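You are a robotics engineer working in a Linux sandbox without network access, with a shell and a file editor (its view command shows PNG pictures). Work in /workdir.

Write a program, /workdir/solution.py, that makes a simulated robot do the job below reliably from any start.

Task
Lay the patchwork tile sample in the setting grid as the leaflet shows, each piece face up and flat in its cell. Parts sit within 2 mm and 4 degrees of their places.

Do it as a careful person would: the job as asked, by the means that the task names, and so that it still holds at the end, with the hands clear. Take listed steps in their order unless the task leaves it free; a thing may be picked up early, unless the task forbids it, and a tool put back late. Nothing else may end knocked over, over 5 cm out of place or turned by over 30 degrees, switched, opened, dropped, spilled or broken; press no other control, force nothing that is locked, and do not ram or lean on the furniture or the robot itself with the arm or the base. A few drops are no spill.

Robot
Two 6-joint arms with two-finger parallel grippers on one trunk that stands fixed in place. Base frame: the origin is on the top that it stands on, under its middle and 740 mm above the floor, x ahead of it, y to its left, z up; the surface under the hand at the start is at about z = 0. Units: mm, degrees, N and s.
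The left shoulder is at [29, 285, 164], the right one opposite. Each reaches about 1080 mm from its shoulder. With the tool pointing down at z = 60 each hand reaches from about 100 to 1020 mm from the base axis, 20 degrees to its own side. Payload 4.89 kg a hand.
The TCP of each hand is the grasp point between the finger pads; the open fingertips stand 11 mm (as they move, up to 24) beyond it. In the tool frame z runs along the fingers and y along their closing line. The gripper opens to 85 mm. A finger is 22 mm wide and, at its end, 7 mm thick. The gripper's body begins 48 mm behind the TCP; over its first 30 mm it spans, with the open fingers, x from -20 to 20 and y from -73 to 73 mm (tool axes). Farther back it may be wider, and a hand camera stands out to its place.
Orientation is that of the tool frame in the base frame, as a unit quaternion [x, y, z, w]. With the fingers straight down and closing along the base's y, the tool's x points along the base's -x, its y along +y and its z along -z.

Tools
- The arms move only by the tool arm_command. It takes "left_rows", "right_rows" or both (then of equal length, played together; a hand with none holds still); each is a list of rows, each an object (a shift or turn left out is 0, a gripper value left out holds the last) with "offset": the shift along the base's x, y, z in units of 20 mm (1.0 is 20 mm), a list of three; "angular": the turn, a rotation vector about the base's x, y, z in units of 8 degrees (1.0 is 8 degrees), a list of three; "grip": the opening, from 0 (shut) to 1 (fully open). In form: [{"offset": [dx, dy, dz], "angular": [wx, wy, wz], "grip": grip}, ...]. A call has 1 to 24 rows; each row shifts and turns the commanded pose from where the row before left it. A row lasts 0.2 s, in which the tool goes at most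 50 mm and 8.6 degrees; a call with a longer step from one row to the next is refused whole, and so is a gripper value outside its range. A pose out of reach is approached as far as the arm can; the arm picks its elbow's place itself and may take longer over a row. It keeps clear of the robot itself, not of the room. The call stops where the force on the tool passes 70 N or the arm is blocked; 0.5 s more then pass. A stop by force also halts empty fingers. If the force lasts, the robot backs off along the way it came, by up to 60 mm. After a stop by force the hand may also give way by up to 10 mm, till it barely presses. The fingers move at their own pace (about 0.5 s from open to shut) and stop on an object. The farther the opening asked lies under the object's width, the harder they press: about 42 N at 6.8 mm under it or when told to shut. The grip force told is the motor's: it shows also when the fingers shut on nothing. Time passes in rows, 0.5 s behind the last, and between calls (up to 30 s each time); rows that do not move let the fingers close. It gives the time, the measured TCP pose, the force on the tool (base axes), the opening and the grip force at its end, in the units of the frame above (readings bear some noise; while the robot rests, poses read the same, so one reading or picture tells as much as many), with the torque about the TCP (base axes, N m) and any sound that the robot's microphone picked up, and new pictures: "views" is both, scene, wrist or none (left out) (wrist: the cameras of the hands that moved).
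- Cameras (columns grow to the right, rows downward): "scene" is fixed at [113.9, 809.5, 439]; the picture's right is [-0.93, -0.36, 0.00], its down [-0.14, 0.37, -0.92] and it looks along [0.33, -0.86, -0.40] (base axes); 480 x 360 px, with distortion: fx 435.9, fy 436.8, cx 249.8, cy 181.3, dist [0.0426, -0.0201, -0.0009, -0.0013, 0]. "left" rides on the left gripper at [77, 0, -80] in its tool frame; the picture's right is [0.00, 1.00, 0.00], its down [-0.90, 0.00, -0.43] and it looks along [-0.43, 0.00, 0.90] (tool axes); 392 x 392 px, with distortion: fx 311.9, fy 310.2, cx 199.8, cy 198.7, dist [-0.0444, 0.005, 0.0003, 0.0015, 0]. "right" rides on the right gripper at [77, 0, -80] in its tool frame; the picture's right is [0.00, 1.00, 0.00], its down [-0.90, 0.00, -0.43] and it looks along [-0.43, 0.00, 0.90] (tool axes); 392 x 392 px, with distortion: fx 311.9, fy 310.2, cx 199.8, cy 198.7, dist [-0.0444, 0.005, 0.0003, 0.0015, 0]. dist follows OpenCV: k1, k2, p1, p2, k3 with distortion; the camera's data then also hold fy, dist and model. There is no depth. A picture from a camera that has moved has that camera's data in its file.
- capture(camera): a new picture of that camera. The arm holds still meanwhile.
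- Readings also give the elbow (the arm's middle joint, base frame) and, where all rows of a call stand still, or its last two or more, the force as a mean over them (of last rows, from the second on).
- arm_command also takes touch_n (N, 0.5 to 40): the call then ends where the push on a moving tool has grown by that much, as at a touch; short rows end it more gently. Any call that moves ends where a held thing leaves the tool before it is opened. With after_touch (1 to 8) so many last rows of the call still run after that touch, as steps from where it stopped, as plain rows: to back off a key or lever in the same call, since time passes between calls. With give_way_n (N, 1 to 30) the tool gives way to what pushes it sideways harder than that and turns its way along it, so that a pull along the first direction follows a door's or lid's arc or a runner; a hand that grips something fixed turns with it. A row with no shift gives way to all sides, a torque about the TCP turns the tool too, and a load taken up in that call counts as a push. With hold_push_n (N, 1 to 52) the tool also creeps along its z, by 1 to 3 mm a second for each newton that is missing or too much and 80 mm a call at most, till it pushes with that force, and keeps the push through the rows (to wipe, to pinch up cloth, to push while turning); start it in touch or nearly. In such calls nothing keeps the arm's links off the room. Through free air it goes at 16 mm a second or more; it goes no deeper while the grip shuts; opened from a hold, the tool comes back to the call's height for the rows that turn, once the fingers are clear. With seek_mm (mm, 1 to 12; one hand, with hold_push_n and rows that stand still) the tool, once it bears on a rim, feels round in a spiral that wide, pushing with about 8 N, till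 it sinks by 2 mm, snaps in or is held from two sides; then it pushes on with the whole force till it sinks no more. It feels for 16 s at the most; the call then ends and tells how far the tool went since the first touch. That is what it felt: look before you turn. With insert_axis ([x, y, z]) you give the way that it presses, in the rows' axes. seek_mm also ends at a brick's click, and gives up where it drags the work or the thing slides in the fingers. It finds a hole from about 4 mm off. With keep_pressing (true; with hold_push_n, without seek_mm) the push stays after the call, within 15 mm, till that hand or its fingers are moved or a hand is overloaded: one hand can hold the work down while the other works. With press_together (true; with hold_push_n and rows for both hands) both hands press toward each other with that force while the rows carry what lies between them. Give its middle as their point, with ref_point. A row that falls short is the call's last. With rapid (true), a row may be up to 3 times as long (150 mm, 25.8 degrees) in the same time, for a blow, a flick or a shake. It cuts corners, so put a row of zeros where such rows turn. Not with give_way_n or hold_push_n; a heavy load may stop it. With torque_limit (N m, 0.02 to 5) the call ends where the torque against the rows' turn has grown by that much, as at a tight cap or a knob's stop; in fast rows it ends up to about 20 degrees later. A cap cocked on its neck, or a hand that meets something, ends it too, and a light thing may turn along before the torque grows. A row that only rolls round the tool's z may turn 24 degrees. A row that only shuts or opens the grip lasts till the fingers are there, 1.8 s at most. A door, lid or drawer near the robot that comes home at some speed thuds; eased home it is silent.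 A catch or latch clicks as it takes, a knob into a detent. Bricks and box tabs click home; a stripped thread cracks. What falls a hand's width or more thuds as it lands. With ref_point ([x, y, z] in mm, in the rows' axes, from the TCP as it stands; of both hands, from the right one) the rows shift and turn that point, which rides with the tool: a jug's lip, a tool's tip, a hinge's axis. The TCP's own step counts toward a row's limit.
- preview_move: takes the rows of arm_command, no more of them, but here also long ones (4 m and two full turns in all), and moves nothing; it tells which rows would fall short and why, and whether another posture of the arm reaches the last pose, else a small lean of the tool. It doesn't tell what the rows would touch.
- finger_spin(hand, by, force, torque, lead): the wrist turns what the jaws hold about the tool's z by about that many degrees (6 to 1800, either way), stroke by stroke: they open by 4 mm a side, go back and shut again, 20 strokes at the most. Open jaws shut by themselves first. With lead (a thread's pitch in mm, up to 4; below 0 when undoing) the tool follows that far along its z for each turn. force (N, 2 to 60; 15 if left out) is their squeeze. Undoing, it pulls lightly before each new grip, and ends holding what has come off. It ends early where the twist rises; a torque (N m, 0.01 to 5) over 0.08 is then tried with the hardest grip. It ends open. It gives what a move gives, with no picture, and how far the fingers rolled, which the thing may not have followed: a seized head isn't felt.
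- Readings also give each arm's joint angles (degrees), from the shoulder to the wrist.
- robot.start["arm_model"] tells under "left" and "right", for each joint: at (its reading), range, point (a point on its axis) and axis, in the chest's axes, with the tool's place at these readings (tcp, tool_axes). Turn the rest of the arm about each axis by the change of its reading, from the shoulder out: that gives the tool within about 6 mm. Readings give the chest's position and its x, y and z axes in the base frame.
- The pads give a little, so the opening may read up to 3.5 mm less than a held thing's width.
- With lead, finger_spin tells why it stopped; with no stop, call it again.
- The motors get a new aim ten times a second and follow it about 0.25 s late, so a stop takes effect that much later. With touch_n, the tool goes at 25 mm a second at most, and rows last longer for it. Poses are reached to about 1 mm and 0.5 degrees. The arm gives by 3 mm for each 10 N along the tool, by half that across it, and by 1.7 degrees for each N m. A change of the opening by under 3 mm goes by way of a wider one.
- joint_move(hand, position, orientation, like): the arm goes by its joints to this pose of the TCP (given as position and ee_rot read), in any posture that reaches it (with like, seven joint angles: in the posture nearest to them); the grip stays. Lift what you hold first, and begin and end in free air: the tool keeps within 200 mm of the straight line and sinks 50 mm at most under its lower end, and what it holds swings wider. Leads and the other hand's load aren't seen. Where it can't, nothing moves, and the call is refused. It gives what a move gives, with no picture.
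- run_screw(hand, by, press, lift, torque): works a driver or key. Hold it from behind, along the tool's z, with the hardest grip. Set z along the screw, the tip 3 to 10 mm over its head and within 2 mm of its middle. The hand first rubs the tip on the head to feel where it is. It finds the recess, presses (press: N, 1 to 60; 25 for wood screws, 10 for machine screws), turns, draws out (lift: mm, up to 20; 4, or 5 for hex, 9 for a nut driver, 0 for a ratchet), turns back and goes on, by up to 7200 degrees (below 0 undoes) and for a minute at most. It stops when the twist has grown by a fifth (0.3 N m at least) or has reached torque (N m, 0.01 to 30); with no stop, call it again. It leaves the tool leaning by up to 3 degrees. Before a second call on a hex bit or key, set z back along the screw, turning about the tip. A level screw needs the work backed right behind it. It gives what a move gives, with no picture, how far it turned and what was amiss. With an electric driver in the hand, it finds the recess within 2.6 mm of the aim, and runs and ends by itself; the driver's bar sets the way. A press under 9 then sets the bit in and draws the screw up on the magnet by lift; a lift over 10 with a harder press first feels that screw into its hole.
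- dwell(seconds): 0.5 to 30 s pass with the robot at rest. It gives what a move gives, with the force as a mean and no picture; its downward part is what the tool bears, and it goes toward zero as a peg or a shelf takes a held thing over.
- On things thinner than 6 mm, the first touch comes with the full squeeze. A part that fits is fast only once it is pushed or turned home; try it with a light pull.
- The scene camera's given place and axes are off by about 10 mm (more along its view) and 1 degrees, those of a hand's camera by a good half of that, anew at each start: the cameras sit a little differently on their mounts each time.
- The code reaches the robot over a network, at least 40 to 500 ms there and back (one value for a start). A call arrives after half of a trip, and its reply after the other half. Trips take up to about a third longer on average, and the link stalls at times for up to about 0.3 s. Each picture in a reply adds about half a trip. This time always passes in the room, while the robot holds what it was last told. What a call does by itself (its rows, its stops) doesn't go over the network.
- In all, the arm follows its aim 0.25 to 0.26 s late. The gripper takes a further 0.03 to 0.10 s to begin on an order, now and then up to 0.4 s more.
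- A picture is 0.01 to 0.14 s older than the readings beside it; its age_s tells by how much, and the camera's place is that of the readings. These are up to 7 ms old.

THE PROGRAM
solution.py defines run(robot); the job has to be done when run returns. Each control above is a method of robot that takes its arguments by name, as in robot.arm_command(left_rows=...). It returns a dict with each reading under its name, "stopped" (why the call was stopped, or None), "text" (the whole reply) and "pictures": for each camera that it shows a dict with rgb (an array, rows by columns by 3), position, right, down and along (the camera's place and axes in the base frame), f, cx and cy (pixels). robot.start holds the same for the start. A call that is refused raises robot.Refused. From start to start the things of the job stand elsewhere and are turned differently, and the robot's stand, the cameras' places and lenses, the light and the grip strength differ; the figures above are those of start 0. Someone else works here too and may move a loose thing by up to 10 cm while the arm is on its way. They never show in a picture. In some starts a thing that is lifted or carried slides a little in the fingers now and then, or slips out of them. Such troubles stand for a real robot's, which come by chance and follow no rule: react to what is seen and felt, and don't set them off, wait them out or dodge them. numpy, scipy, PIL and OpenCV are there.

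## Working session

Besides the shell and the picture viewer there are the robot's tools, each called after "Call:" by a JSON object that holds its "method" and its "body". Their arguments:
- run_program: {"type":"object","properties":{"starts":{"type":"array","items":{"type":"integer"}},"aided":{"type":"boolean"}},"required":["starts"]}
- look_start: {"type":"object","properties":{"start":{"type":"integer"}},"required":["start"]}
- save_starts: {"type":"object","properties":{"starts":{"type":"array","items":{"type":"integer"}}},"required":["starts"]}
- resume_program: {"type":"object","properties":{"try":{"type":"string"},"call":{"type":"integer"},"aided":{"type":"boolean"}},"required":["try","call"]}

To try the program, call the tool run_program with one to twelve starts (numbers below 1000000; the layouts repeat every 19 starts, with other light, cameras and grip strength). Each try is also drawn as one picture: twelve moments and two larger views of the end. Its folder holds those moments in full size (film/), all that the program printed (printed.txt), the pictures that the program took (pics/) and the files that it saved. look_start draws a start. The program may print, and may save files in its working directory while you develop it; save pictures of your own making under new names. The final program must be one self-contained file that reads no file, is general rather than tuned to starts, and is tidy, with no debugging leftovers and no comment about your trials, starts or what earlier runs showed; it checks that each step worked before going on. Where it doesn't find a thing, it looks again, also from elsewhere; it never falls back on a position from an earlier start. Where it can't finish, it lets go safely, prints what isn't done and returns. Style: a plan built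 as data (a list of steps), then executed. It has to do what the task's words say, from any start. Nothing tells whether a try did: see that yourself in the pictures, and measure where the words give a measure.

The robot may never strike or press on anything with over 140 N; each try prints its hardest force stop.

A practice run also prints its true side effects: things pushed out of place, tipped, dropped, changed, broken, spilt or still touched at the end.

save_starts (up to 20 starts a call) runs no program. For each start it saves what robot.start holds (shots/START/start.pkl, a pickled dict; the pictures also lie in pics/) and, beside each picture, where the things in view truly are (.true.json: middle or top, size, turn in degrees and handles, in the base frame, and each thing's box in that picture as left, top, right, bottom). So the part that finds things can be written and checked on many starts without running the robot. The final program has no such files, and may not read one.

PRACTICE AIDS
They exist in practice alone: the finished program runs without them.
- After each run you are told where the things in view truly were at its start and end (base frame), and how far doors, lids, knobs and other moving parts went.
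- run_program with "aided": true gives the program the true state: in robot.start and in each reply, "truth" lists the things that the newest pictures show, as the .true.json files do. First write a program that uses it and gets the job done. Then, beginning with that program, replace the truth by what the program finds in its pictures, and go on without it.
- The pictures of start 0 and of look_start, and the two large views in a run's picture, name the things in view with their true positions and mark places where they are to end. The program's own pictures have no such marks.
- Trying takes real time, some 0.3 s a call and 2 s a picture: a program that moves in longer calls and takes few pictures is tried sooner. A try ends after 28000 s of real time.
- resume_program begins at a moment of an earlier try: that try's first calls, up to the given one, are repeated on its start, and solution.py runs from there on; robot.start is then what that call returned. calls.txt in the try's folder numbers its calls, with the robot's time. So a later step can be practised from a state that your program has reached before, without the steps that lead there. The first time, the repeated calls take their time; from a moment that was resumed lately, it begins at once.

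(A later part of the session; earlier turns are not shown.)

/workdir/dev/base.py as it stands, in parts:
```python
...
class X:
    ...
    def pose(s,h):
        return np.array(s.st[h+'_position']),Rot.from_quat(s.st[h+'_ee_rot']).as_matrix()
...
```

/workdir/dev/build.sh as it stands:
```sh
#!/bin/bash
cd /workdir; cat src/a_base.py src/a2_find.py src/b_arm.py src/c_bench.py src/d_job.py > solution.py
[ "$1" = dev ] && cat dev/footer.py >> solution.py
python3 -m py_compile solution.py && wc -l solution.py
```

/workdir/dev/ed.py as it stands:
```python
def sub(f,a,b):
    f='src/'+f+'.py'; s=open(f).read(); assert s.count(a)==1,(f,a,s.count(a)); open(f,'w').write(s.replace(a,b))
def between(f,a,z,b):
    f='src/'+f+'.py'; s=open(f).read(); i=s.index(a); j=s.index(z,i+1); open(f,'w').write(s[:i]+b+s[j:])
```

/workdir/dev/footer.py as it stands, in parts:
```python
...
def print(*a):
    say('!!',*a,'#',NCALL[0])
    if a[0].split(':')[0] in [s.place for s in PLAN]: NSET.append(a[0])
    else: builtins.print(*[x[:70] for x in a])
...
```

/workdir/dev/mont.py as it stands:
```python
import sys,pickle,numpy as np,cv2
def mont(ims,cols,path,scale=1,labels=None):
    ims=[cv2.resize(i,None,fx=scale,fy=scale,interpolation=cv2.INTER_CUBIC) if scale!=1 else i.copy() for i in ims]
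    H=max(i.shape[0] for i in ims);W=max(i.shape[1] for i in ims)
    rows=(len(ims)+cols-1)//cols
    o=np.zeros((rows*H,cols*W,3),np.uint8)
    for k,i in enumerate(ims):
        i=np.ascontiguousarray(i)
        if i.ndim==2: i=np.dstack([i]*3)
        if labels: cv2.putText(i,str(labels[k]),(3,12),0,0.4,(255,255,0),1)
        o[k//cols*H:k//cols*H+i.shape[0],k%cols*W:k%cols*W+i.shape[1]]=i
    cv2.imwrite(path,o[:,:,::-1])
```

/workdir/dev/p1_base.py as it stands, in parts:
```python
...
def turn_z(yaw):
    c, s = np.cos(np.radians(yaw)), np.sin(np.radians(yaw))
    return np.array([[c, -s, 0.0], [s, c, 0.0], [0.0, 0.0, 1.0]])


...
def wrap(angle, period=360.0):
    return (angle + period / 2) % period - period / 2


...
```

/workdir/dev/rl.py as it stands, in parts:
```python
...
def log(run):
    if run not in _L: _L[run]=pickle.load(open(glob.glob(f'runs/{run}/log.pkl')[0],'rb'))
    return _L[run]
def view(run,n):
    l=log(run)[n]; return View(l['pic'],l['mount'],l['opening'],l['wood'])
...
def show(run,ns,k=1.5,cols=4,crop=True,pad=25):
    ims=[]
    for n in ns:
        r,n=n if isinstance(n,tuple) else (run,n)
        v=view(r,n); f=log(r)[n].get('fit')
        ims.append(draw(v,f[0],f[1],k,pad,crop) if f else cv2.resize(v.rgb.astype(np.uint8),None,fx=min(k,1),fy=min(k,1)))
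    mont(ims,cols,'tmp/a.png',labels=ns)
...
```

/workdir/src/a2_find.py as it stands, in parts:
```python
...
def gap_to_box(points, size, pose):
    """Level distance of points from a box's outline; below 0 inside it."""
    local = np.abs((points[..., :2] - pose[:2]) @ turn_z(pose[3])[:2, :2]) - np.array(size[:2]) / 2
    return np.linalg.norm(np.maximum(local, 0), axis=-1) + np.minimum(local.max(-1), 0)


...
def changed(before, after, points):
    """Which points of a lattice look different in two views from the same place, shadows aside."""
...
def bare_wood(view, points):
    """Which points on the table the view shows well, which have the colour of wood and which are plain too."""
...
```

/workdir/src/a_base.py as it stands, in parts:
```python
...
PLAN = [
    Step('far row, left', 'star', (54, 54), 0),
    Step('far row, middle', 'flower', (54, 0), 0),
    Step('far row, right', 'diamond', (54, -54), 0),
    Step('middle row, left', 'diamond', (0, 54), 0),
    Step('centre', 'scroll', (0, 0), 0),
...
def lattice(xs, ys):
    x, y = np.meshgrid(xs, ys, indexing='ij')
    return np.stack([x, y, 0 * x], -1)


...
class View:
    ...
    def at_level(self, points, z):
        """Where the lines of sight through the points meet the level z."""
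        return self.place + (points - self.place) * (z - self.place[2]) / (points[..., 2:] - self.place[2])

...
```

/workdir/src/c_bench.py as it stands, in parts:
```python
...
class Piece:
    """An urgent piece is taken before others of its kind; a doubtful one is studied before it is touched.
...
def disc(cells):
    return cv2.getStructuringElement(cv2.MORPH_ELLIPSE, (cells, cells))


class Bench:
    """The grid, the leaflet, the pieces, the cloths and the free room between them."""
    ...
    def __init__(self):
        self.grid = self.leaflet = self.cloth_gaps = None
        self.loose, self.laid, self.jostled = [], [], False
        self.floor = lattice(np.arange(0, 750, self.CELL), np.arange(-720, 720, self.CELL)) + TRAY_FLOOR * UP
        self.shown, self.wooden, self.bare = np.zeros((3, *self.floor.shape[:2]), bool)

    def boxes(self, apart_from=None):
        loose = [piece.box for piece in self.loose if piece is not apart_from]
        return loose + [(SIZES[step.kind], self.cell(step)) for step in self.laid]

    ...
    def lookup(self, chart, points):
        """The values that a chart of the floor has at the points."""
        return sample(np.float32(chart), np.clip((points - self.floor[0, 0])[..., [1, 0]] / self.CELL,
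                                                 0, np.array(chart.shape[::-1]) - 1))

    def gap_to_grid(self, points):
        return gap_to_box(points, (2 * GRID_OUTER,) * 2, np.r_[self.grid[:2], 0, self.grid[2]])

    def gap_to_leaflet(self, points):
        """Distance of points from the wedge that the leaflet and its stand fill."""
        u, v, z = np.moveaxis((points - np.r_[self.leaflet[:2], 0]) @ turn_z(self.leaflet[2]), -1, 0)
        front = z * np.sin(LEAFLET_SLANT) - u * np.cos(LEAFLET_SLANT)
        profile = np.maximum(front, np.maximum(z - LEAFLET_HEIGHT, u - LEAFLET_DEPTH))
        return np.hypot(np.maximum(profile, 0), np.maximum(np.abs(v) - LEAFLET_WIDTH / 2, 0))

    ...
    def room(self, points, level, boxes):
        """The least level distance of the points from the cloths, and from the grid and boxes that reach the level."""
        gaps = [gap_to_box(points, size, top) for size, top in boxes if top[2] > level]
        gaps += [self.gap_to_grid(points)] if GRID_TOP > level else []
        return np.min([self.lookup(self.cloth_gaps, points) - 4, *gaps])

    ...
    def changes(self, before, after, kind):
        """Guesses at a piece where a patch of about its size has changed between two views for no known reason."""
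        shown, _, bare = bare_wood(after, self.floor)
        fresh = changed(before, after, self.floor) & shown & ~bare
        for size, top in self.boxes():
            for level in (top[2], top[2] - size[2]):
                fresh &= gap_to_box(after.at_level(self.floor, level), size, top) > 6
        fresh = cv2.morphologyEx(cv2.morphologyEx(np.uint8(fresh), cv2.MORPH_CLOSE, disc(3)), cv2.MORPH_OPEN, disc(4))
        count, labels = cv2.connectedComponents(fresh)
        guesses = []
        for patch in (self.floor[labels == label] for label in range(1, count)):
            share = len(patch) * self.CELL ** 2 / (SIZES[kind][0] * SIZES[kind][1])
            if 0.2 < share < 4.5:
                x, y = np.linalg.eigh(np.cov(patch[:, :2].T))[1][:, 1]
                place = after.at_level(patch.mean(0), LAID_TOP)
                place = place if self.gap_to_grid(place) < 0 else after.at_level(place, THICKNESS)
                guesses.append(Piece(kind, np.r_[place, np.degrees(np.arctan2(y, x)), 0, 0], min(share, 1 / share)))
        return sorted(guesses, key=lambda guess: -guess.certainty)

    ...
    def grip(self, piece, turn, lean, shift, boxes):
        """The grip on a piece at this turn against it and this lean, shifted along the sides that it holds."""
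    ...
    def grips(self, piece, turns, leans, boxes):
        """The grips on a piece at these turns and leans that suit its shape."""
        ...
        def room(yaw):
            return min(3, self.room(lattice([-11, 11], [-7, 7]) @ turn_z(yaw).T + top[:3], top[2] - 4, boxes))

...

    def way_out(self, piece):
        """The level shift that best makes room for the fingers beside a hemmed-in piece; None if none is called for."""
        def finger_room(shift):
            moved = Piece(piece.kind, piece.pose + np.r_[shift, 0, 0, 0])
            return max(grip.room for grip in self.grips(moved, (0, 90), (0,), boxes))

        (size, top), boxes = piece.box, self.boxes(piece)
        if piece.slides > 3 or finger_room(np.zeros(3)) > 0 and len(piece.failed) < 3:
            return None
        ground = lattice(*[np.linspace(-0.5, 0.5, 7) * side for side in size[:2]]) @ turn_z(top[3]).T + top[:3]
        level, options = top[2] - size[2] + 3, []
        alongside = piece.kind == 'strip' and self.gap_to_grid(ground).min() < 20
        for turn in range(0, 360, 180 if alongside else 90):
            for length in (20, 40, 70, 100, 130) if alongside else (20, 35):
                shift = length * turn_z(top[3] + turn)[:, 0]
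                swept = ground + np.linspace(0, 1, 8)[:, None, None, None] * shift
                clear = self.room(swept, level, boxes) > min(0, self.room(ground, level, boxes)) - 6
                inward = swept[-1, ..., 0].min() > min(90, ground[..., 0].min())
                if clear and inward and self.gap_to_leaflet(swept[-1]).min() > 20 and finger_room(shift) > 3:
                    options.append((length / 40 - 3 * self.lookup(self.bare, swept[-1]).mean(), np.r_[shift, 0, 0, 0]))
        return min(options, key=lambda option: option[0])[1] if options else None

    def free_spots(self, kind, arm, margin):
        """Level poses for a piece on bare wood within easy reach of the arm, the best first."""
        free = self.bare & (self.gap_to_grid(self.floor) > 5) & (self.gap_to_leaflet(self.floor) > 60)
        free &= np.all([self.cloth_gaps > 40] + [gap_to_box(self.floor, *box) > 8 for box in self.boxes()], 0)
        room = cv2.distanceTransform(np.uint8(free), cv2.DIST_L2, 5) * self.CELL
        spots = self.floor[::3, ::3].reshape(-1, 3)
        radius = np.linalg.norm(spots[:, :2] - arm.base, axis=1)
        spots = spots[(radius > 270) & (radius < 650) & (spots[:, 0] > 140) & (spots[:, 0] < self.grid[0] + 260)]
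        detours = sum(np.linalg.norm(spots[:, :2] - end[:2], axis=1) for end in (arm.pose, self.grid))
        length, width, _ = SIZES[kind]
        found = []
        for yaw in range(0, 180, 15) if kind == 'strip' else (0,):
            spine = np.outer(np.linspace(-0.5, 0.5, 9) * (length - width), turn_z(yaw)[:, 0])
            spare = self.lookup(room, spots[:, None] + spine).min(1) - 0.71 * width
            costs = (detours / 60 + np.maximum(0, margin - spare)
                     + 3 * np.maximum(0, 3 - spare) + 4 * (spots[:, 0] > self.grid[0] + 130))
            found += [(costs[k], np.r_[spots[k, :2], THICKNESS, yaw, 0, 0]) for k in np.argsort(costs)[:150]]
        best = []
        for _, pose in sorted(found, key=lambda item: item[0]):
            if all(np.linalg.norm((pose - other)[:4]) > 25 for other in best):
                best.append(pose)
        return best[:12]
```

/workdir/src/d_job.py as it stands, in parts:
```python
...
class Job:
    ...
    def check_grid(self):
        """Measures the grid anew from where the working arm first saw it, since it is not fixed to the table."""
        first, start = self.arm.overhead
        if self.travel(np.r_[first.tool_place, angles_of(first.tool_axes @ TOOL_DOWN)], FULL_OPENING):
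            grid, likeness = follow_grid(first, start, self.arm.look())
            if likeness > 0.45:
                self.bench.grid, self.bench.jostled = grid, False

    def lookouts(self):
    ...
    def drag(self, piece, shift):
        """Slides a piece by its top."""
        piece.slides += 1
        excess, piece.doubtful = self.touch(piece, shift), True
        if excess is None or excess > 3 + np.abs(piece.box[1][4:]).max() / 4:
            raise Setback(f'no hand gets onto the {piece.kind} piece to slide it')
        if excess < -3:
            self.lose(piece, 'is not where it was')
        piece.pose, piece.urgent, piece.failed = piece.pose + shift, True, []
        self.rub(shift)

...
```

View /workdir/tmp/a.png

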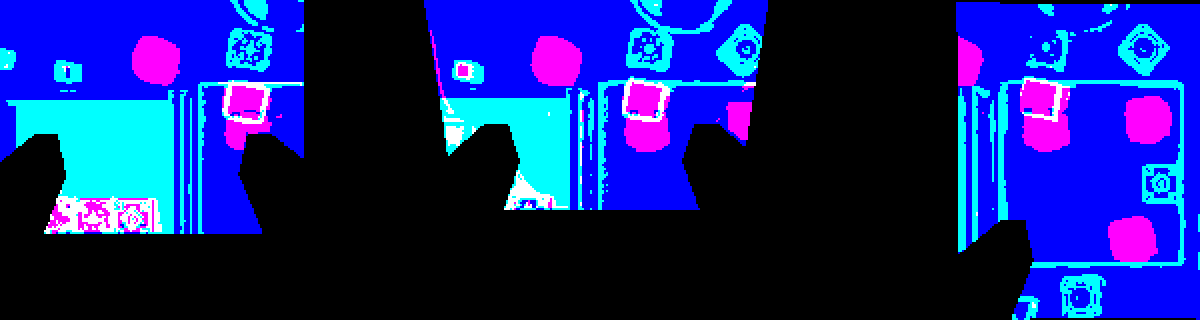

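```bash
cd /workdir && export OMP_NUM_THREADS=1 OPENBLAS_NUM_THREADS=1 && cp -r src src_029 && python3 - <<'P'
import sys; sys.path.insert(0,'dev')
from ed import *
sub('c_bench','''        """Guesses at a piece where a patch of about its size has changed between two views for no known reason."""
        shown, _, bare = bare_wood(after, self.floor)
        fresh = changed(before, after, self.floor) & shown & ~bare
        for size, top in self.boxes():
            for level in (top[2], top[2] - size[2]):
                fresh &= gap_to_box(after.at_level(self.floor, level), size, top) > 6
        fresh = cv2.morphologyEx(cv2.morphologyEx(np.uint8(fresh), cv2.MORPH_CLOSE, disc(3)), cv2.MORPH_OPEN, disc(4))
        count, labels = cv2.connectedComponents(fresh)
''','''        """Guesses at a piece where a patch of about its size has changed between two views for no known reason.

        The plain back of a tile can pass for wood, so whatever lies within a new outline counts too.
        """
        shown, _, bare = bare_wood(after, self.floor)
        fresh = changed(before, after, self.floor) & shown
        for size, top in self.boxes():
            for level in (top[2], top[2] - size[2]):
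                fresh &= gap_to_box(after.at_level(self.floor, level), size, top) > 6
        marked = cv2.morphologyEx(np.uint8(fresh & ~bare), cv2.MORPH_CLOSE, disc(3))
        within = np.zeros_like(marked)
        for outline in cv2.findContours(marked, cv2.RETR_EXTERNAL, cv2.CHAIN_APPROX_SIMPLE)[0]:
            cv2.fillConvexPoly(within, cv2.convexHull(outline), 1)
        count, labels = cv2.connectedComponents(cv2.morphologyEx(marked | within & fresh, cv2.MORPH_OPEN, disc(4)))
''')
sub('c_bench','''        self.loose, self.laid, self.jostled = [], [], False
''','''        self.loose, self.laid, self.drags, self.jostled = [], [], [], False
''')
between('c_bench','''    def way_out(self, piece):''','''    def free_spots(self''','''    def way_out(self, piece):
        """The level shift that best makes room for the fingers beside a hemmed-in piece; None if none is called for.

        A way in which the piece was dragged from where it still lies is blocked.
        """
        def finger_room(shift):
            moved = Piece(piece.kind, piece.pose + np.r_[shift, 0, 0, 0])
            return max(grip.room for grip in self.grips(moved, (0, 90), (0,), boxes))

        (size, top), boxes = piece.box, self.boxes(piece)
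        if piece.slides > 3 or finger_room(np.zeros(3)) > 0 and len(piece.failed) < 3:
            return None
        ground = lattice(*[np.linspace(-0.5, 0.5, 7) * side for side in size[:2]]) @ turn_z(top[3]).T + top[:3]
        level, options = top[2] - size[2] + 3, []
        alongside = piece.kind == 'strip' and self.gap_to_grid(ground).min() < 20
        blocked = [heading for place, heading in self.drags if np.linalg.norm(place - piece.pose[:2]) < 8]
        for turn in range(0, 360, 90):
            cost = 2 * (alongside and turn % 180 > 0) + 6 * sum(abs(wrap(top[3] + turn - old)) < 45 for old in blocked)
            for length in (20, 40, 70, 100, 130) if alongside and turn % 180 == 0 else (20, 35):
                shift = length * turn_z(top[3] + turn)[:, 0]
                swept = ground + np.linspace(0, 1, 8)[:, None, None, None] * shift
                clear = self.room(swept, level, boxes) > min(0, self.room(ground, level, boxes)) - 6
                inward = swept[-1, ..., 0].min() > min(90, ground[..., 0].min())
                if clear and inward and self.gap_to_leaflet(swept[-1]).min() > 20 and finger_room(shift) > 3:
                    options.append((cost + length / 40 - 3 * self.lookup(self.bare, swept[-1]).mean(), shift))
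        return np.r_[min(options, key=lambda option: option[0])[1], 0, 0, 0] if options else None

''')
sub('d_job','''        piece.pose, piece.urgent, piece.failed = piece.pose + shift, True, []
''','''        self.bench.drags.append((piece.pose[:2], np.degrees(np.arctan2(shift[1], shift[0]))))
        piece.pose, piece.urgent, piece.failed = piece.pose + shift, True, []
''')
sub('d_job','''        """Measures the grid anew from where the working arm first saw it, since it is not fixed to the table."""
''','''        """Measures the grid anew from where the working arm first saw it, since it is not fixed to the table.

        A small shift may be no more than a new shadow, and is only half believed.
        """
''')
sub('d_job','''                self.bench.grid, self.bench.jostled = grid, False
''','''                share = 1 if np.linalg.norm(grid - start) > 2.5 else 0.5
                self.bench.grid, self.bench.jostled = start + share * (grid - start), False
''')
P
python3 - <<'P'
import sys; sys.path.insert(0,'dev')
from rl import *
R='029_start11'
b=Bench(); b.grid=np.array([350,145,0.]); b.leaflet=np.array([525,180,0.]); b.laid=PLAN[:3]
for m,n in ((11,47),(12,48),(13,55),(14,56)):
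    bf,af=view(R,m),view(R,n); bf.wood=af.wood
    print([(p.pose.round(),round(p.certainty,2)) for p in b.changes(bf,af,'diamond')])
for n in (48,55):
    pass
R='029_start11'
L=log('029_start18'); b=Bench(); b.grid=np.array([350,-55,0.]); b.leaflet=np.array([525,-55,0.]); b.laid=PLAN[:12]
b.bare=[l for l in L if l['tag']==['bare']][0]['bare']; b.cloth_gaps=np.full(b.floor.shape[:2],200.,np.float32)
p=Piece('strip',np.array([211,-131,14,90,0,0.])); b.loose=[p]
for k in range(4):
    s=b.way_out(p); print(s); b.drags.append((p.pose[:2], np.degrees(np.arctan2(s[1], s[0]))))
P
```

```text
[(array([241., 369.,  14.,  76.,   0.,   0.]), 0.68)]
[(array([241., 369.,  14.,  70.,   0.,   0.]), 0.7), (array([ 287.,   96.,   32., -168.,    0.,    0.]), 0.3), (array([ 362.,  193.,   32., -147.,    0.,    0.]), 0.21), (array([198., 102.,  14.,  51.,   0.,   0.]), 0.21)]
[(array([241., 370.,  14.,  60.,   0.,   0.]), 0.74)]
[(array([ 239.,  367.,   14., -157.,    0.,    0.]), 0.71)]
[ -0. -20.   0.   0.   0.   0.]
[-20.   0.   0.   0.   0.   0.]
[ -0. -20.   0.   0.   0.   0.]
[-20.   0.   0.   0.   0.   0.]
```

```bash
cd /workdir && export OMP_NUM_THREADS=1 OPENBLAS_NUM_THREADS=1 && python3 - <<'P'
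import sys; sys.path.insert(0,'dev')
from rl import *
ns=[]
for s in (3,2,8,12):
    R=f'029_start{s}'; L=log(R); n=[n for n,l in enumerate(L) if l['tag'][-1]=='check_grid'][-1]; ns.append((R,n))
    print(s,[(t['name'],t['centre'],t.get('tilt')) for t in L[n]['truth'] if t.get('tilt',0)>2], len(L[n]['truth']))
show(None,ns,k=1,cols=4,crop=False)
P
dev/build.sh dev && cat dev/stress.py >> solution.py; rm -rf runs/028_*/pics
```

```text
3 [] 0
2 [] 0
8 [] 16
12 [] 16
1872 solution.py
```

View /workdir/tmp/a.png

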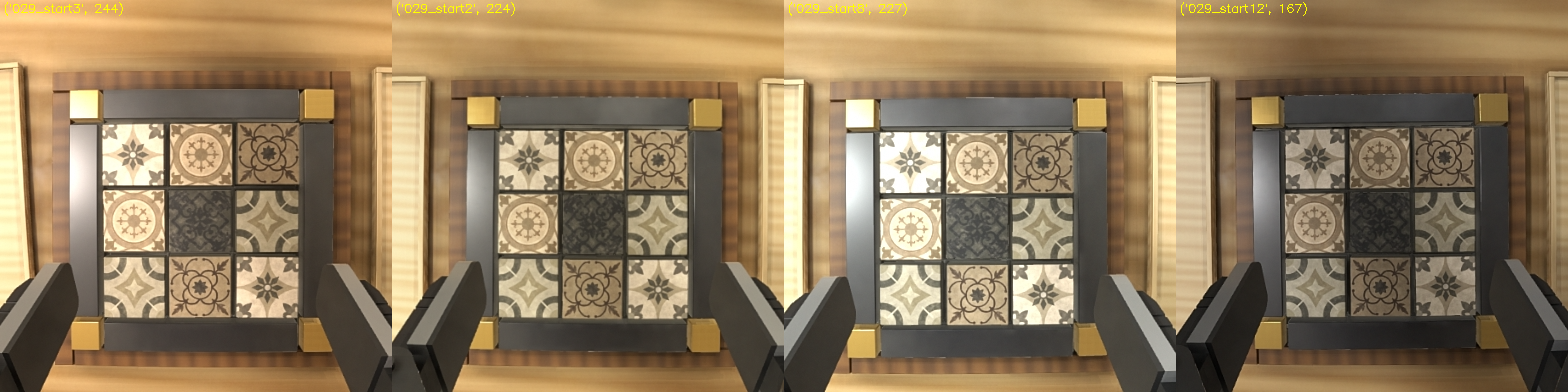

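Call:
{"method": "run_program", "body": {"starts": [11,18,4,6,15,0], "aided": true}}

```text
start 11: the program ran to its end; ended at 1601 s after 1068 calls; force stops 0; side effects: none; picture: runs/030_start11/film.png
truly, at the start (base frame, mm): star tile middle [364.0, 538.0, 13.0], turned -91.0 degrees; flower tile middle [165.0, 370.0, 7.0], turned -10.0 degrees; diamond tile middle [268.0, 517.0, 13.0], turned -88.0 degrees; diamond tile middle [445.0, 494.0, 13.0], turned 101.0 degrees; scroll tile middle [605.0, 394.0, 7.0], turned -97.0 degrees; wheel tile middle [166.0, 513.0, 7.0], turned 48.0 degrees; flower tile middle [178.0, 230.0, 7.0], turned 73.0 degrees; wheel tile middle [533.0, 421.0, 7.0], turned 2.0 degrees; star tile middle [280.0, 365.0, 13.0], turned -89.0 degrees; border strip middle [386.0, -53.0, 13.0], turned -87.0 degrees; corner piece middle [197.0, 99.0, 7.0], turned 83.0 degrees; border strip middle [389.0, -109.0, 13.0], turned -87.0 degrees; corner piece middle [182.0, -223.0, 7.0], turned -70.0 degrees; border strip middle [392.0, -166.0, 13.0], turned -87.0 degrees; corner piece middle [260.0, -109.0, 13.0], turned -27.0 degrees; border strip middle [395.0, -223.0, 13.0], turned -87.0 degrees
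truly, at the end (base frame, mm): star tile middle [296.0, 91.0, 25.0], turned -180.0 degrees; flower tile middle [296.0, 199.0, 25.0], turned 0.0 degrees; diamond tile middle [350.0, 199.0, 25.0], turned 180.0 degrees; diamond tile middle [404.0, 91.0, 25.0], turned 90.0 degrees; scroll tile middle [350.0, 145.0, 25.0], turned -90.0 degrees; wheel tile middle [296.0, 145.0, 25.0], turned 0.0 degrees; flower tile middle [404.0, 145.0, 25.0], turned 90.0 degrees; wheel tile middle [350.0, 91.0, 25.0], turned -90.0 degrees; star tile middle [404.0, 199.0, 25.0], turned -90.0 degrees; border strip middle [445.0, 145.0, 25.0], turned 180.0 degrees; corner piece middle [445.0, 240.0, 25.0], turned 90.0 degrees; border strip middle [350.0, 240.0, 25.0], turned -90.0 degrees; border strip middle [350.0, 50.0, 25.0], turned -90.0 degrees; corner piece middle [255.0, 240.0, 25.0], turned 0.0 degrees; border strip middle [255.0, 145.0, 25.0], turned 0.0 degrees; corner piece middle [445.0, 50.0, 25.0], turned 91.0 degrees
All pieces are laid.
VERDICT 2 bad ['far right corner', 'near right corner'] worst [0.1 0.  0. ]
8 setbacks

start 18: the program ran to its end; ended at 6049 s after 11994 calls; force stops 0; side effects: none; picture: runs/030_start18/film.png
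truly, at the start (base frame, mm): star tile middle [262.0, 316.0, 13.0], turned 168.0 degrees; flower tile middle [141.0, 274.0, 7.0], turned 166.0 degrees; diamond tile middle [116.0, 116.0, 7.0], turned 154.0 degrees; diamond tile middle [421.0, 146.0, 13.0], turned 36.0 degrees; scroll tile middle [608.0, 209.0, 7.0], turned -169.0 degrees; wheel tile middle [344.0, 133.0, 13.0], turned -92.0 degrees; flower tile middle [268.0, 235.0, 13.0], turned -92.0 degrees; wheel tile middle [432.0, 235.0, 13.0], turned -90.0 degrees; star tile middle [533.0, 333.0, 7.0], turned -83.0 degrees; border strip middle [382.0, -250.0, 13.0], turned -90.0 degrees; corner piece middle [175.0, -298.0, 7.0], turned 159.0 degrees; border strip middle [382.0, -307.0, 13.0], turned -90.0 degrees; corner piece middle [236.0, -230.0, 13.0], turned -9.0 degrees; border strip middle [382.0, -363.0, 13.0], turned -90.0 degrees; corner piece middle [276.0, -441.0, 13.0], turned -98.0 degrees; border strip middle [382.0, -420.0, 13.0], turned -90.0 degrees
truly, at the end (base frame, mm): star tile middle [404.0, -1.0, 25.0], turned -180.0 degrees; flower tile middle [65.0, 338.0, 7.0], turned 166.0 degrees; diamond tile middle [350.0, -1.0, 25.0], turned 180.0 degrees; diamond tile middle [404.0, -109.0, 25.0], turned 90.0 degrees; scroll tile middle [350.0, -55.0, 25.0], turned -90.0 degrees; wheel tile middle [350.0, -109.0, 25.0], turned -180.0 degrees; flower tile middle [404.0, -55.0, 25.0], turned -91.0 degrees; wheel tile middle [432.0, 235.0, 13.0], turned -90.0 degrees; star tile middle [533.0, 333.0, 7.0], turned -83.0 degrees; border strip middle [382.0, -250.0, 13.0], turned -90.0 degrees; border strip middle [382.0, -307.0, 13.0], turned -90.0 degrees; corner piece middle [236.0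, -230.0, 13.0], turned -9.0 degrees; border strip middle [382.0, -363.0, 13.0], turned -90.0 degrees; corner piece middle [276.0, -441.0, 13.0], turned -98.0 degrees; border strip middle [382.0, -420.0, 13.0], turned -90.0 degrees; blue pyjama top middle [324.0, -600.0, 29.0]
Stopped: near row, left: too many setbacks.
Not done: flower, near row, left; wheel, near row, middle; star, near 
VERDICT 11 bad ['near row, left', 'near row, middle'] worst [0.3 0.  1. ]
36 setbacks

start 4: the program ran to its end; ended at 2812 s after 1516 calls; force stops 0; side effects: none; picture: runs/030_start4/film.png
truly, at the start (base frame, mm): star tile middle [350.0, 335.0, 13.0], turned -92.0 degrees; flower tile middle [643.0, 419.0, 7.0], turned -96.0 degrees; diamond tile middle [270.0, 394.0, 13.0], turned 11.0 degrees; diamond tile middle [444.0, 257.0, 13.0], turned -130.0 degrees; scroll tile middle [432.0, 417.0, 13.0], turned -90.0 degrees; wheel tile middle [280.0, 326.0, 13.0], turned -3.0 degrees; flower tile middle [143.0, 281.0, 7.0], turned 58.0 degrees; wheel tile middle [360.0, 246.0, 13.0], turned -160.0 degrees; star tile middle [350.0, 417.0, 13.0], turned -88.0 degrees; border strip middle [129.0, -276.0, 7.0], turned 14.0 degrees; corner piece middle [142.0, -131.0, 7.0], turned 19.0 degrees; border strip middle [392.0, -201.0, 13.0], turned -89.0 degrees; corner piece middle [347.0, -381.0, 7.0], turned -108.0 degrees; border strip middle [312.0, -245.0, 13.0], turned -91.0 degrees; corner piece middle [186.0, -6.0, 7.0], turned 60.0 degrees; border strip middle [393.0, -315.0, 13.0], turned -89.0 degrees
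truly, at the end (base frame, mm): star tile middle [404.0, 99.0, 25.0], turned -90.0 degrees; flower tile middle [296.0, 99.0, 25.0], turned -90.0 degrees; diamond tile middle [350.0, 99.0, 25.0], turned 0.0 degrees; diamond tile middle [404.0, -9.0, 25.0], turned -90.0 degrees; scroll tile middle [350.0, 45.0, 25.0], turned -90.0 degrees; wheel tile middle [297.0, 45.0, 25.0], turned 0.0 degrees; flower tile middle [404.0, 45.0, 25.0], turned 90.0 degrees; wheel tile middle [350.0, -9.0, 25.0], turned 180.0 degrees; star tile middle [296.0, -9.0, 25.0], turned 180.0 degrees; border strip middle [211.0, -46.0, 13.0], turned 0.0 degrees; corner piece middle [142.0, -131.0, 7.0], turned 19.0 degrees; border strip middle [445.0, 45.0, 25.0], turned -180.0 degrees; corner piece middle [347.0, -381.0, 7.0], turned -108.0 degrees; border strip middle [350.0, 140.0, 25.0], turned -90.0 degrees; corner piece middle [184.0, -6.0, 7.0], turned 60.0 degrees; border strip middle [350.0, -50.0, 25.0], turned -90.0 degrees
Stopped: no strip piece is in sight.
Not done: strip, near border; corner, far left corner; corner, far rig
VERDICT 6 bad ['left border', 'near border'] worst [1.4 0.  0. ]
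7 setbacks

start 6: the program ran to its end; ended at 1734 s after 1035 calls; force stops 0; side effects: none; picture: runs/030_start6/film.png
truly, at the start (base frame, mm): star tile middle [429.0, 416.0, 13.0], turned -29.0 degrees; flower tile middle [432.0, 253.0, 13.0], turned -90.0 degrees; diamond tile middle [267.0, 357.0, 13.0], turned 150.0 degrees; diamond tile middle [162.0, 104.0, 7.0], turned 13.0 degrees; scroll tile middle [594.0, 372.0, 7.0], turned 136.0 degrees; wheel tile middle [323.0, 260.0, 13.0], turned 126.0 degrees; flower tile middle [107.0, 310.0, 7.0], turned 69.0 degrees; wheel tile middle [432.0, 335.0, 13.0], turned -90.0 degrees; star tile middle [350.0, 417.0, 13.0], turned -88.0 degrees; border strip middle [386.0, -154.0, 13.0], turned -90.0 degrees; corner piece middle [184.0, -112.0, 7.0], turned -131.0 degrees; border strip middle [386.0, -211.0, 13.0], turned -90.0 degrees; border strip middle [386.0, -268.0, 13.0], turned -90.0 degrees; corner piece middle [363.0, -381.0, 7.0], turned -118.0 degrees; border strip middle [386.0, -325.0, 13.0], turned -90.0 degrees; corner piece middle [255.0, -247.0, 13.0], turned 166.0 degrees
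truly, at the end (base frame, mm): star tile middle [404.0, 99.0, 25.0], turned -90.0 degrees; flower tile middle [404.0, 45.0, 25.0], turned -90.0 degrees; diamond tile middle [350.0, 99.0, 25.0], turned -180.0 degrees; diamond tile middle [404.0, -9.0, 25.0], turned 90.0 degrees; scroll tile middle [350.0, 45.0, 25.0], turned 90.0 degrees; wheel tile middle [350.0, -9.0, 25.0], turned 90.0 degrees; flower tile middle [296.0, 99.0, 25.0], turned 90.0 degrees; wheel tile middle [296.0, 45.0, 25.0], turned -90.0 degrees; star tile middle [296.0, -9.0, 25.0], turned -180.0 degrees; border strip middle [445.0, 45.0, 25.0], turned 0.0 degrees; corner piece middle [445.0, 140.0, 25.0], turned -180.0 degrees; border strip middle [350.0, 140.0, 25.0], turned -90.0 degrees; corner piece middle [255.0, -50.0, 25.0], turned -91.0 degrees; border strip middle [350.0, -50.0, 25.0], turned -90.0 degrees; corner piece middle [255.0, 140.0, 25.0], turned -90.0 degrees; border strip middle [255.0, 45.0, 25.0], turned 0.0 degrees
All pieces are laid.
VERDICT 0 bad [] worst [0.4 0.  1. ]
7 setbacks

start 15: the program ran to its end; ended at 1731 s after 1136 calls; force stops 0; side effects: none; picture: runs/030_start15/film.png
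truly, at the start (base frame, mm): star tile middle [96.0, 187.0, 7.0], turned -126.0 degrees; flower tile middle [495.0, 257.0, 7.0], turned 174.0 degrees; diamond tile middle [218.0, 367.0, 13.0], turned -88.0 degrees; diamond tile middle [86.0, 285.0, 7.0], turned 138.0 degrees; scroll tile middle [382.0, 367.0, 13.0], turned -90.0 degrees; wheel tile middle [218.0, 203.0, 13.0], turned -88.0 degrees; flower tile middle [312.0, 270.0, 13.0], turned -16.0 degrees; wheel tile middle [288.0, 189.0, 13.0], turned -6.0 degrees; star tile middle [316.0, 353.0, 13.0], turned -90.0 degrees; border strip middle [298.0, -188.0, 13.0], turned 92.0 degrees; corner piece middle [77.0, -123.0, 7.0], turned 79.0 degrees; border strip middle [332.0, -256.0, 13.0], turned -90.0 degrees; border strip middle [332.0, -313.0, 13.0], turned -90.0 degrees; border strip middle [332.0, -370.0, 13.0], turned -90.0 degrees; corner piece middle [126.0, -207.0, 7.0], turned 124.0 degrees; tile leaflet middle [580.0, -28.0, 133.0], turned -85.0 degrees
truly, at the end (base frame, mm): star tile middle [354.0, 50.0, 25.0], turned -90.0 degrees; flower tile middle [247.0, 50.0, 25.0], turned 180.0 degrees; diamond tile middle [301.0, 50.0, 25.0], turned -90.0 degrees; diamond tile middle [354.0, -59.0, 25.0], turned -180.0 degrees; scroll tile middle [300.0, -5.0, 25.0], turned -90.0 degrees; wheel tile middle [246.0, -4.0, 25.0], turned 180.0 degrees; flower tile middle [354.0, -5.0, 25.0], turned 0.0 degrees; wheel tile middle [301.0, -59.0, 25.0], turned -90.0 degrees; star tile middle [246.0, -59.0, 25.0], turned 180.0 degrees; border strip middle [395.0, -5.0, 25.0], turned -180.0 degrees; corner piece middle [395.0, -100.0, 25.0], turned 0.0 degrees; border strip middle [301.0, 91.0, 25.0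], turned -90.0 degrees; corner piece middle [205.0, -100.0, 25.0], turned 0.0 degrees; border strip middle [300.0, -99.0, 25.0], turned -90.0 degrees; corner piece middle [205.0, 90.0, 25.0], turned -91.0 degrees; border strip middle [206.0, -4.0, 25.0], turned 0.0 degrees
All pieces are laid.
VERDICT 0 bad [] worst [1.4 0.  1. ]
10 setbacks

start 0: the program ran to its end; ended at 1696 s after 1065 calls; force stops 0; side effects: none; picture: runs/030_start0/film.png
truly, at the start (base frame, mm): star tile middle [350.0, 285.0, 13.0], turned -92.0 degrees; flower tile middle [148.0, 196.0, 7.0], turned -132.0 degrees; diamond tile middle [431.0, 247.0, 13.0], turned 49.0 degrees; diamond tile middle [350.0, 203.0, 13.0], turned -92.0 degrees; scroll tile middle [265.0, 307.0, 13.0], turned -151.0 degrees; wheel tile middle [268.0, 203.0, 13.0], turned -88.0 degrees; flower tile middle [172.0, 84.0, 7.0], turned -153.0 degrees; wheel tile middle [621.0, 331.0, 7.0], turned -84.0 degrees; star tile middle [350.0, 367.0, 13.0], turned -88.0 degrees; border strip middle [382.0, -199.0, 13.0], turned -90.0 degrees; corner piece middle [212.0, -433.0, 7.0], turned -32.0 degrees; border strip middle [382.0, -256.0, 13.0], turned -90.0 degrees; corner piece middle [393.0, -431.0, 7.0], turned 175.0 degrees; border strip middle [382.0, -313.0, 13.0], turned -90.0 degrees; corner piece middle [156.0, -109.0, 7.0], turned -1.0 degrees; border strip middle [382.0, -370.0, 13.0], turned -90.0 degrees
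truly, at the end (base frame, mm): 
All pieces are laid.
12 setbacks
```

```bash
cd /workdir; dev/build.sh; f(){ sed -E 's/ +/ /g; s/\[ /[/g; s/ \]/]/g' | grep -v -E " top |\[\]$|grid pic" | sed -E 's/(-?[0-9]+)\.[0-9]*/\1/g' | cut -c1-135; }; echo == 18; awk '/LAID middle row, right/{f=1} f' runs/030_start18/trace.txt | f | head -32; echo == 4; awk '/LAID right border/{f=1} f' runs/030_start4/trace.txt | f | head -50; grep VERD runs/030_start11/trace.txt
```

```text
1778 solution.py
== 18
LAID middle row, right t 491 # 232
 grip flower left [140 270 27 -103 30 0] turn -180 shift 0 open 63 sq False room 151 cost 14 legs 2 # 239
 confirm pic 52 [140 273 15 76 0 0] 1 err [-0 -0 1 0]
 confirm pic 53 [140 273 15 76 0 0] -0 err [75 -64 1 0]
!! near row, left: the flower piece is not where it was # 243
 strangers pic 55 [(64, 337, 15, 76, 0, 0, 1)]
 study flower True [64 337 14 75 0 -1] 1 pic 58 err [-0 -0 0 -0]
 touch flower None
!! near row, left: no hand reaches the flower piece # 659
 study flower True [64 337 14 76 1 -0] 1 pic 62 err [-0 -0 0 0]
!! near row, left: no hand reaches the flower piece # 1044
 study flower True [64 338 14 76 0 -0] 1 pic 66 err [-0 0 0 0]
!! near row, left: no hand reaches the flower piece # 1429
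 study flower True [64 338 14 76 1 -0] 1 pic 70 err [-0 -0 0 0]
!! near row, left: no hand reaches the flower piece # 1814
 study flower True [64 338 14 76 1 0] 1 pic 74 err [-0 -0 0 0]
!! near row, left: no hand reaches the flower piece # 2199
 study flower True [64 338 14 76 0 0] 1 pic 78 err [-0 0 0 0]
!! near row, left: no hand reaches the flower piece # 2584
 study flower True [64 338 13 75 -0 -0] 1 pic 82 err [-0 0 -0 -0]
!! near row, left: no hand reaches the flower piece # 2969
 study flower True [64 338 13 76 0 -0] 1 pic 86 err [-0 0 -0 0]
!! near row, left: no hand reaches the flower piece # 3354
 study flower True [64 338 14 75 0 -0] 1 pic 90 err [-0 -0 0 -0]
!! near row, left: no hand reaches the flower piece # 3739
!! near row, left: the flower piece may be elsewhere # 3742
 changes pic 94 [(74, 334, 14, -176, 0)]
 study flower True [64 338 14 -103 -0 -1] 0 pic 97 err [-0 -0 0 0]
 touch flower None
!! near row, left: no hand reaches the flower piece # 4167
 study flower True [64 338 14 -104 -1 0] 0 pic 101 err [-0 -0 0 -0]
!! near row, left: no hand reaches the flower piece # 4552
== 4
LAID right border t 2358 # 1079
 changes pic 240 [(212, -43, 14, 89, 0)]
 study strip False [212 -43 14 89 0 0] 0 pic 243 err [1 2 -6 -0] TILT 46
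 changes pic 244 [(214, -97, 14, 91, 0)]
 study strip False [214 -97 14 91 0 0] 0 pic 247 err [3 -51 -6 1] TILT 46
 changes pic 248 [(215, -94, 14, 95, 0), (302, -453, 14, -169, 0)]
 study strip False [302 -453 14 -169 0 0] 0 pic 251 err [-47 -403 -18 10]
 changes pic 252 [(214, -79, 14, 95, 1), (210, 21, 14, 99, 0)]
 study strip False [214 -79 14 95 0 0] 0 pic 255 err [3 -33 -6 5] TILT 46
 study strip False [210 21 14 99 0 0] 0 pic 258 err [-0 67 -6 9] TILT 46
 changes pic 267 [(212, -34, 14, 89, 0)]
 study strip False [212 -34 14 89 0 0] 0 pic 270 err [1 11 -6 -0] TILT 46
 study strip False [255 -255 32 90 0 0] 0 pic 284 err [44 -209 12 0] TILT 46
 changes pic 285 [(212, -35, 14, 89, 0)]
 study strip False [213 -35 14 89 0 0] 0 pic 288 err [2 10 -6 -0] TILT 46
 changes pic 300 [(212, -41, 14, 89, 0)]
 changes pic 301 [(213, -97, 14, 92, 0)]
 study strip False [213 -97 14 92 0 0] 0 pic 304 err [2 -51 -6 2] TILT 46
 changes pic 305 [(214, -93, 14, 94, 0), (303, -453, 14, -169, 0)]
 study strip False [303 -453 14 -169 0 0] 0 pic 308 err [-46 -403 -18 10]
 changes pic 309 [(215, -78, 14, 96, 1), (210, 21, 14, 98, 0)]
 study strip False [215 -78 14 96 0 0] 0 pic 312 err [4 -32 -6 6] TILT 46
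 study strip False [210 21 14 98 0 0] 0 pic 315 err [-0 67 -6 8] TILT 46
 study strip False [255 344 32 90 0 0] 0 pic 326 err [-94 204 0 0] TILT 180
 changes pic 327 [(212, -42, 14, 90, 0)]
 study strip False [212 -42 14 90 0 0] 0 pic 330 err [1 3 -6 0] TILT 46
 changes pic 331 [(214, -97, 14, 93, 0)]
 study strip False [214 -97 14 93 0 0] 0 pic 334 err [3 -51 -6 3] TILT 46
 changes pic 335 [(214, -92, 14, 93, 0), (304, -463, 14, -178, 0)]
 study strip False [305 -463 14 -178 0 0] 0 pic 338 err [-45 -413 -18 1]
 changes pic 339 [(214, -76, 14, 96, 1), (210, 21, 14, 99, 0)]
 study strip False [214 -76 14 96 0 0] 0 pic 342 err [3 -30 -6 6] TILT 46
 study strip False [210 21 14 99 0 0] 0 pic 345 err [-0 67 -6 9] TILT 46
 changes pic 354 [(213, -33, 14, 89, 0)]
 study strip False [213 -33 14 89 0 0] 0 pic 357 err [2 12 -6 -0] TILT 46
 study strip False [255 -255 32 90 0 0] 0 pic 371 err [44 -209 12 0] TILT 46
!! Stopped: no strip piece is in sight. # 1506
!! Not done: strip, near border; corner, far left corner; corner, far right corner; corner, near left corner; corner, near right corner
VERDICT [('left border', array([0, 0 , 180])), ('near border', array([101, 12 , 46])), ('far left corner', array([299, 18 , 30])), ('fa
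VERDICT [('far right corner', array([189.9,   0. , 180. ])), ('near right corner', array([  0.1,   0. , 180. ]))] [0.1 0.  0. ]
```

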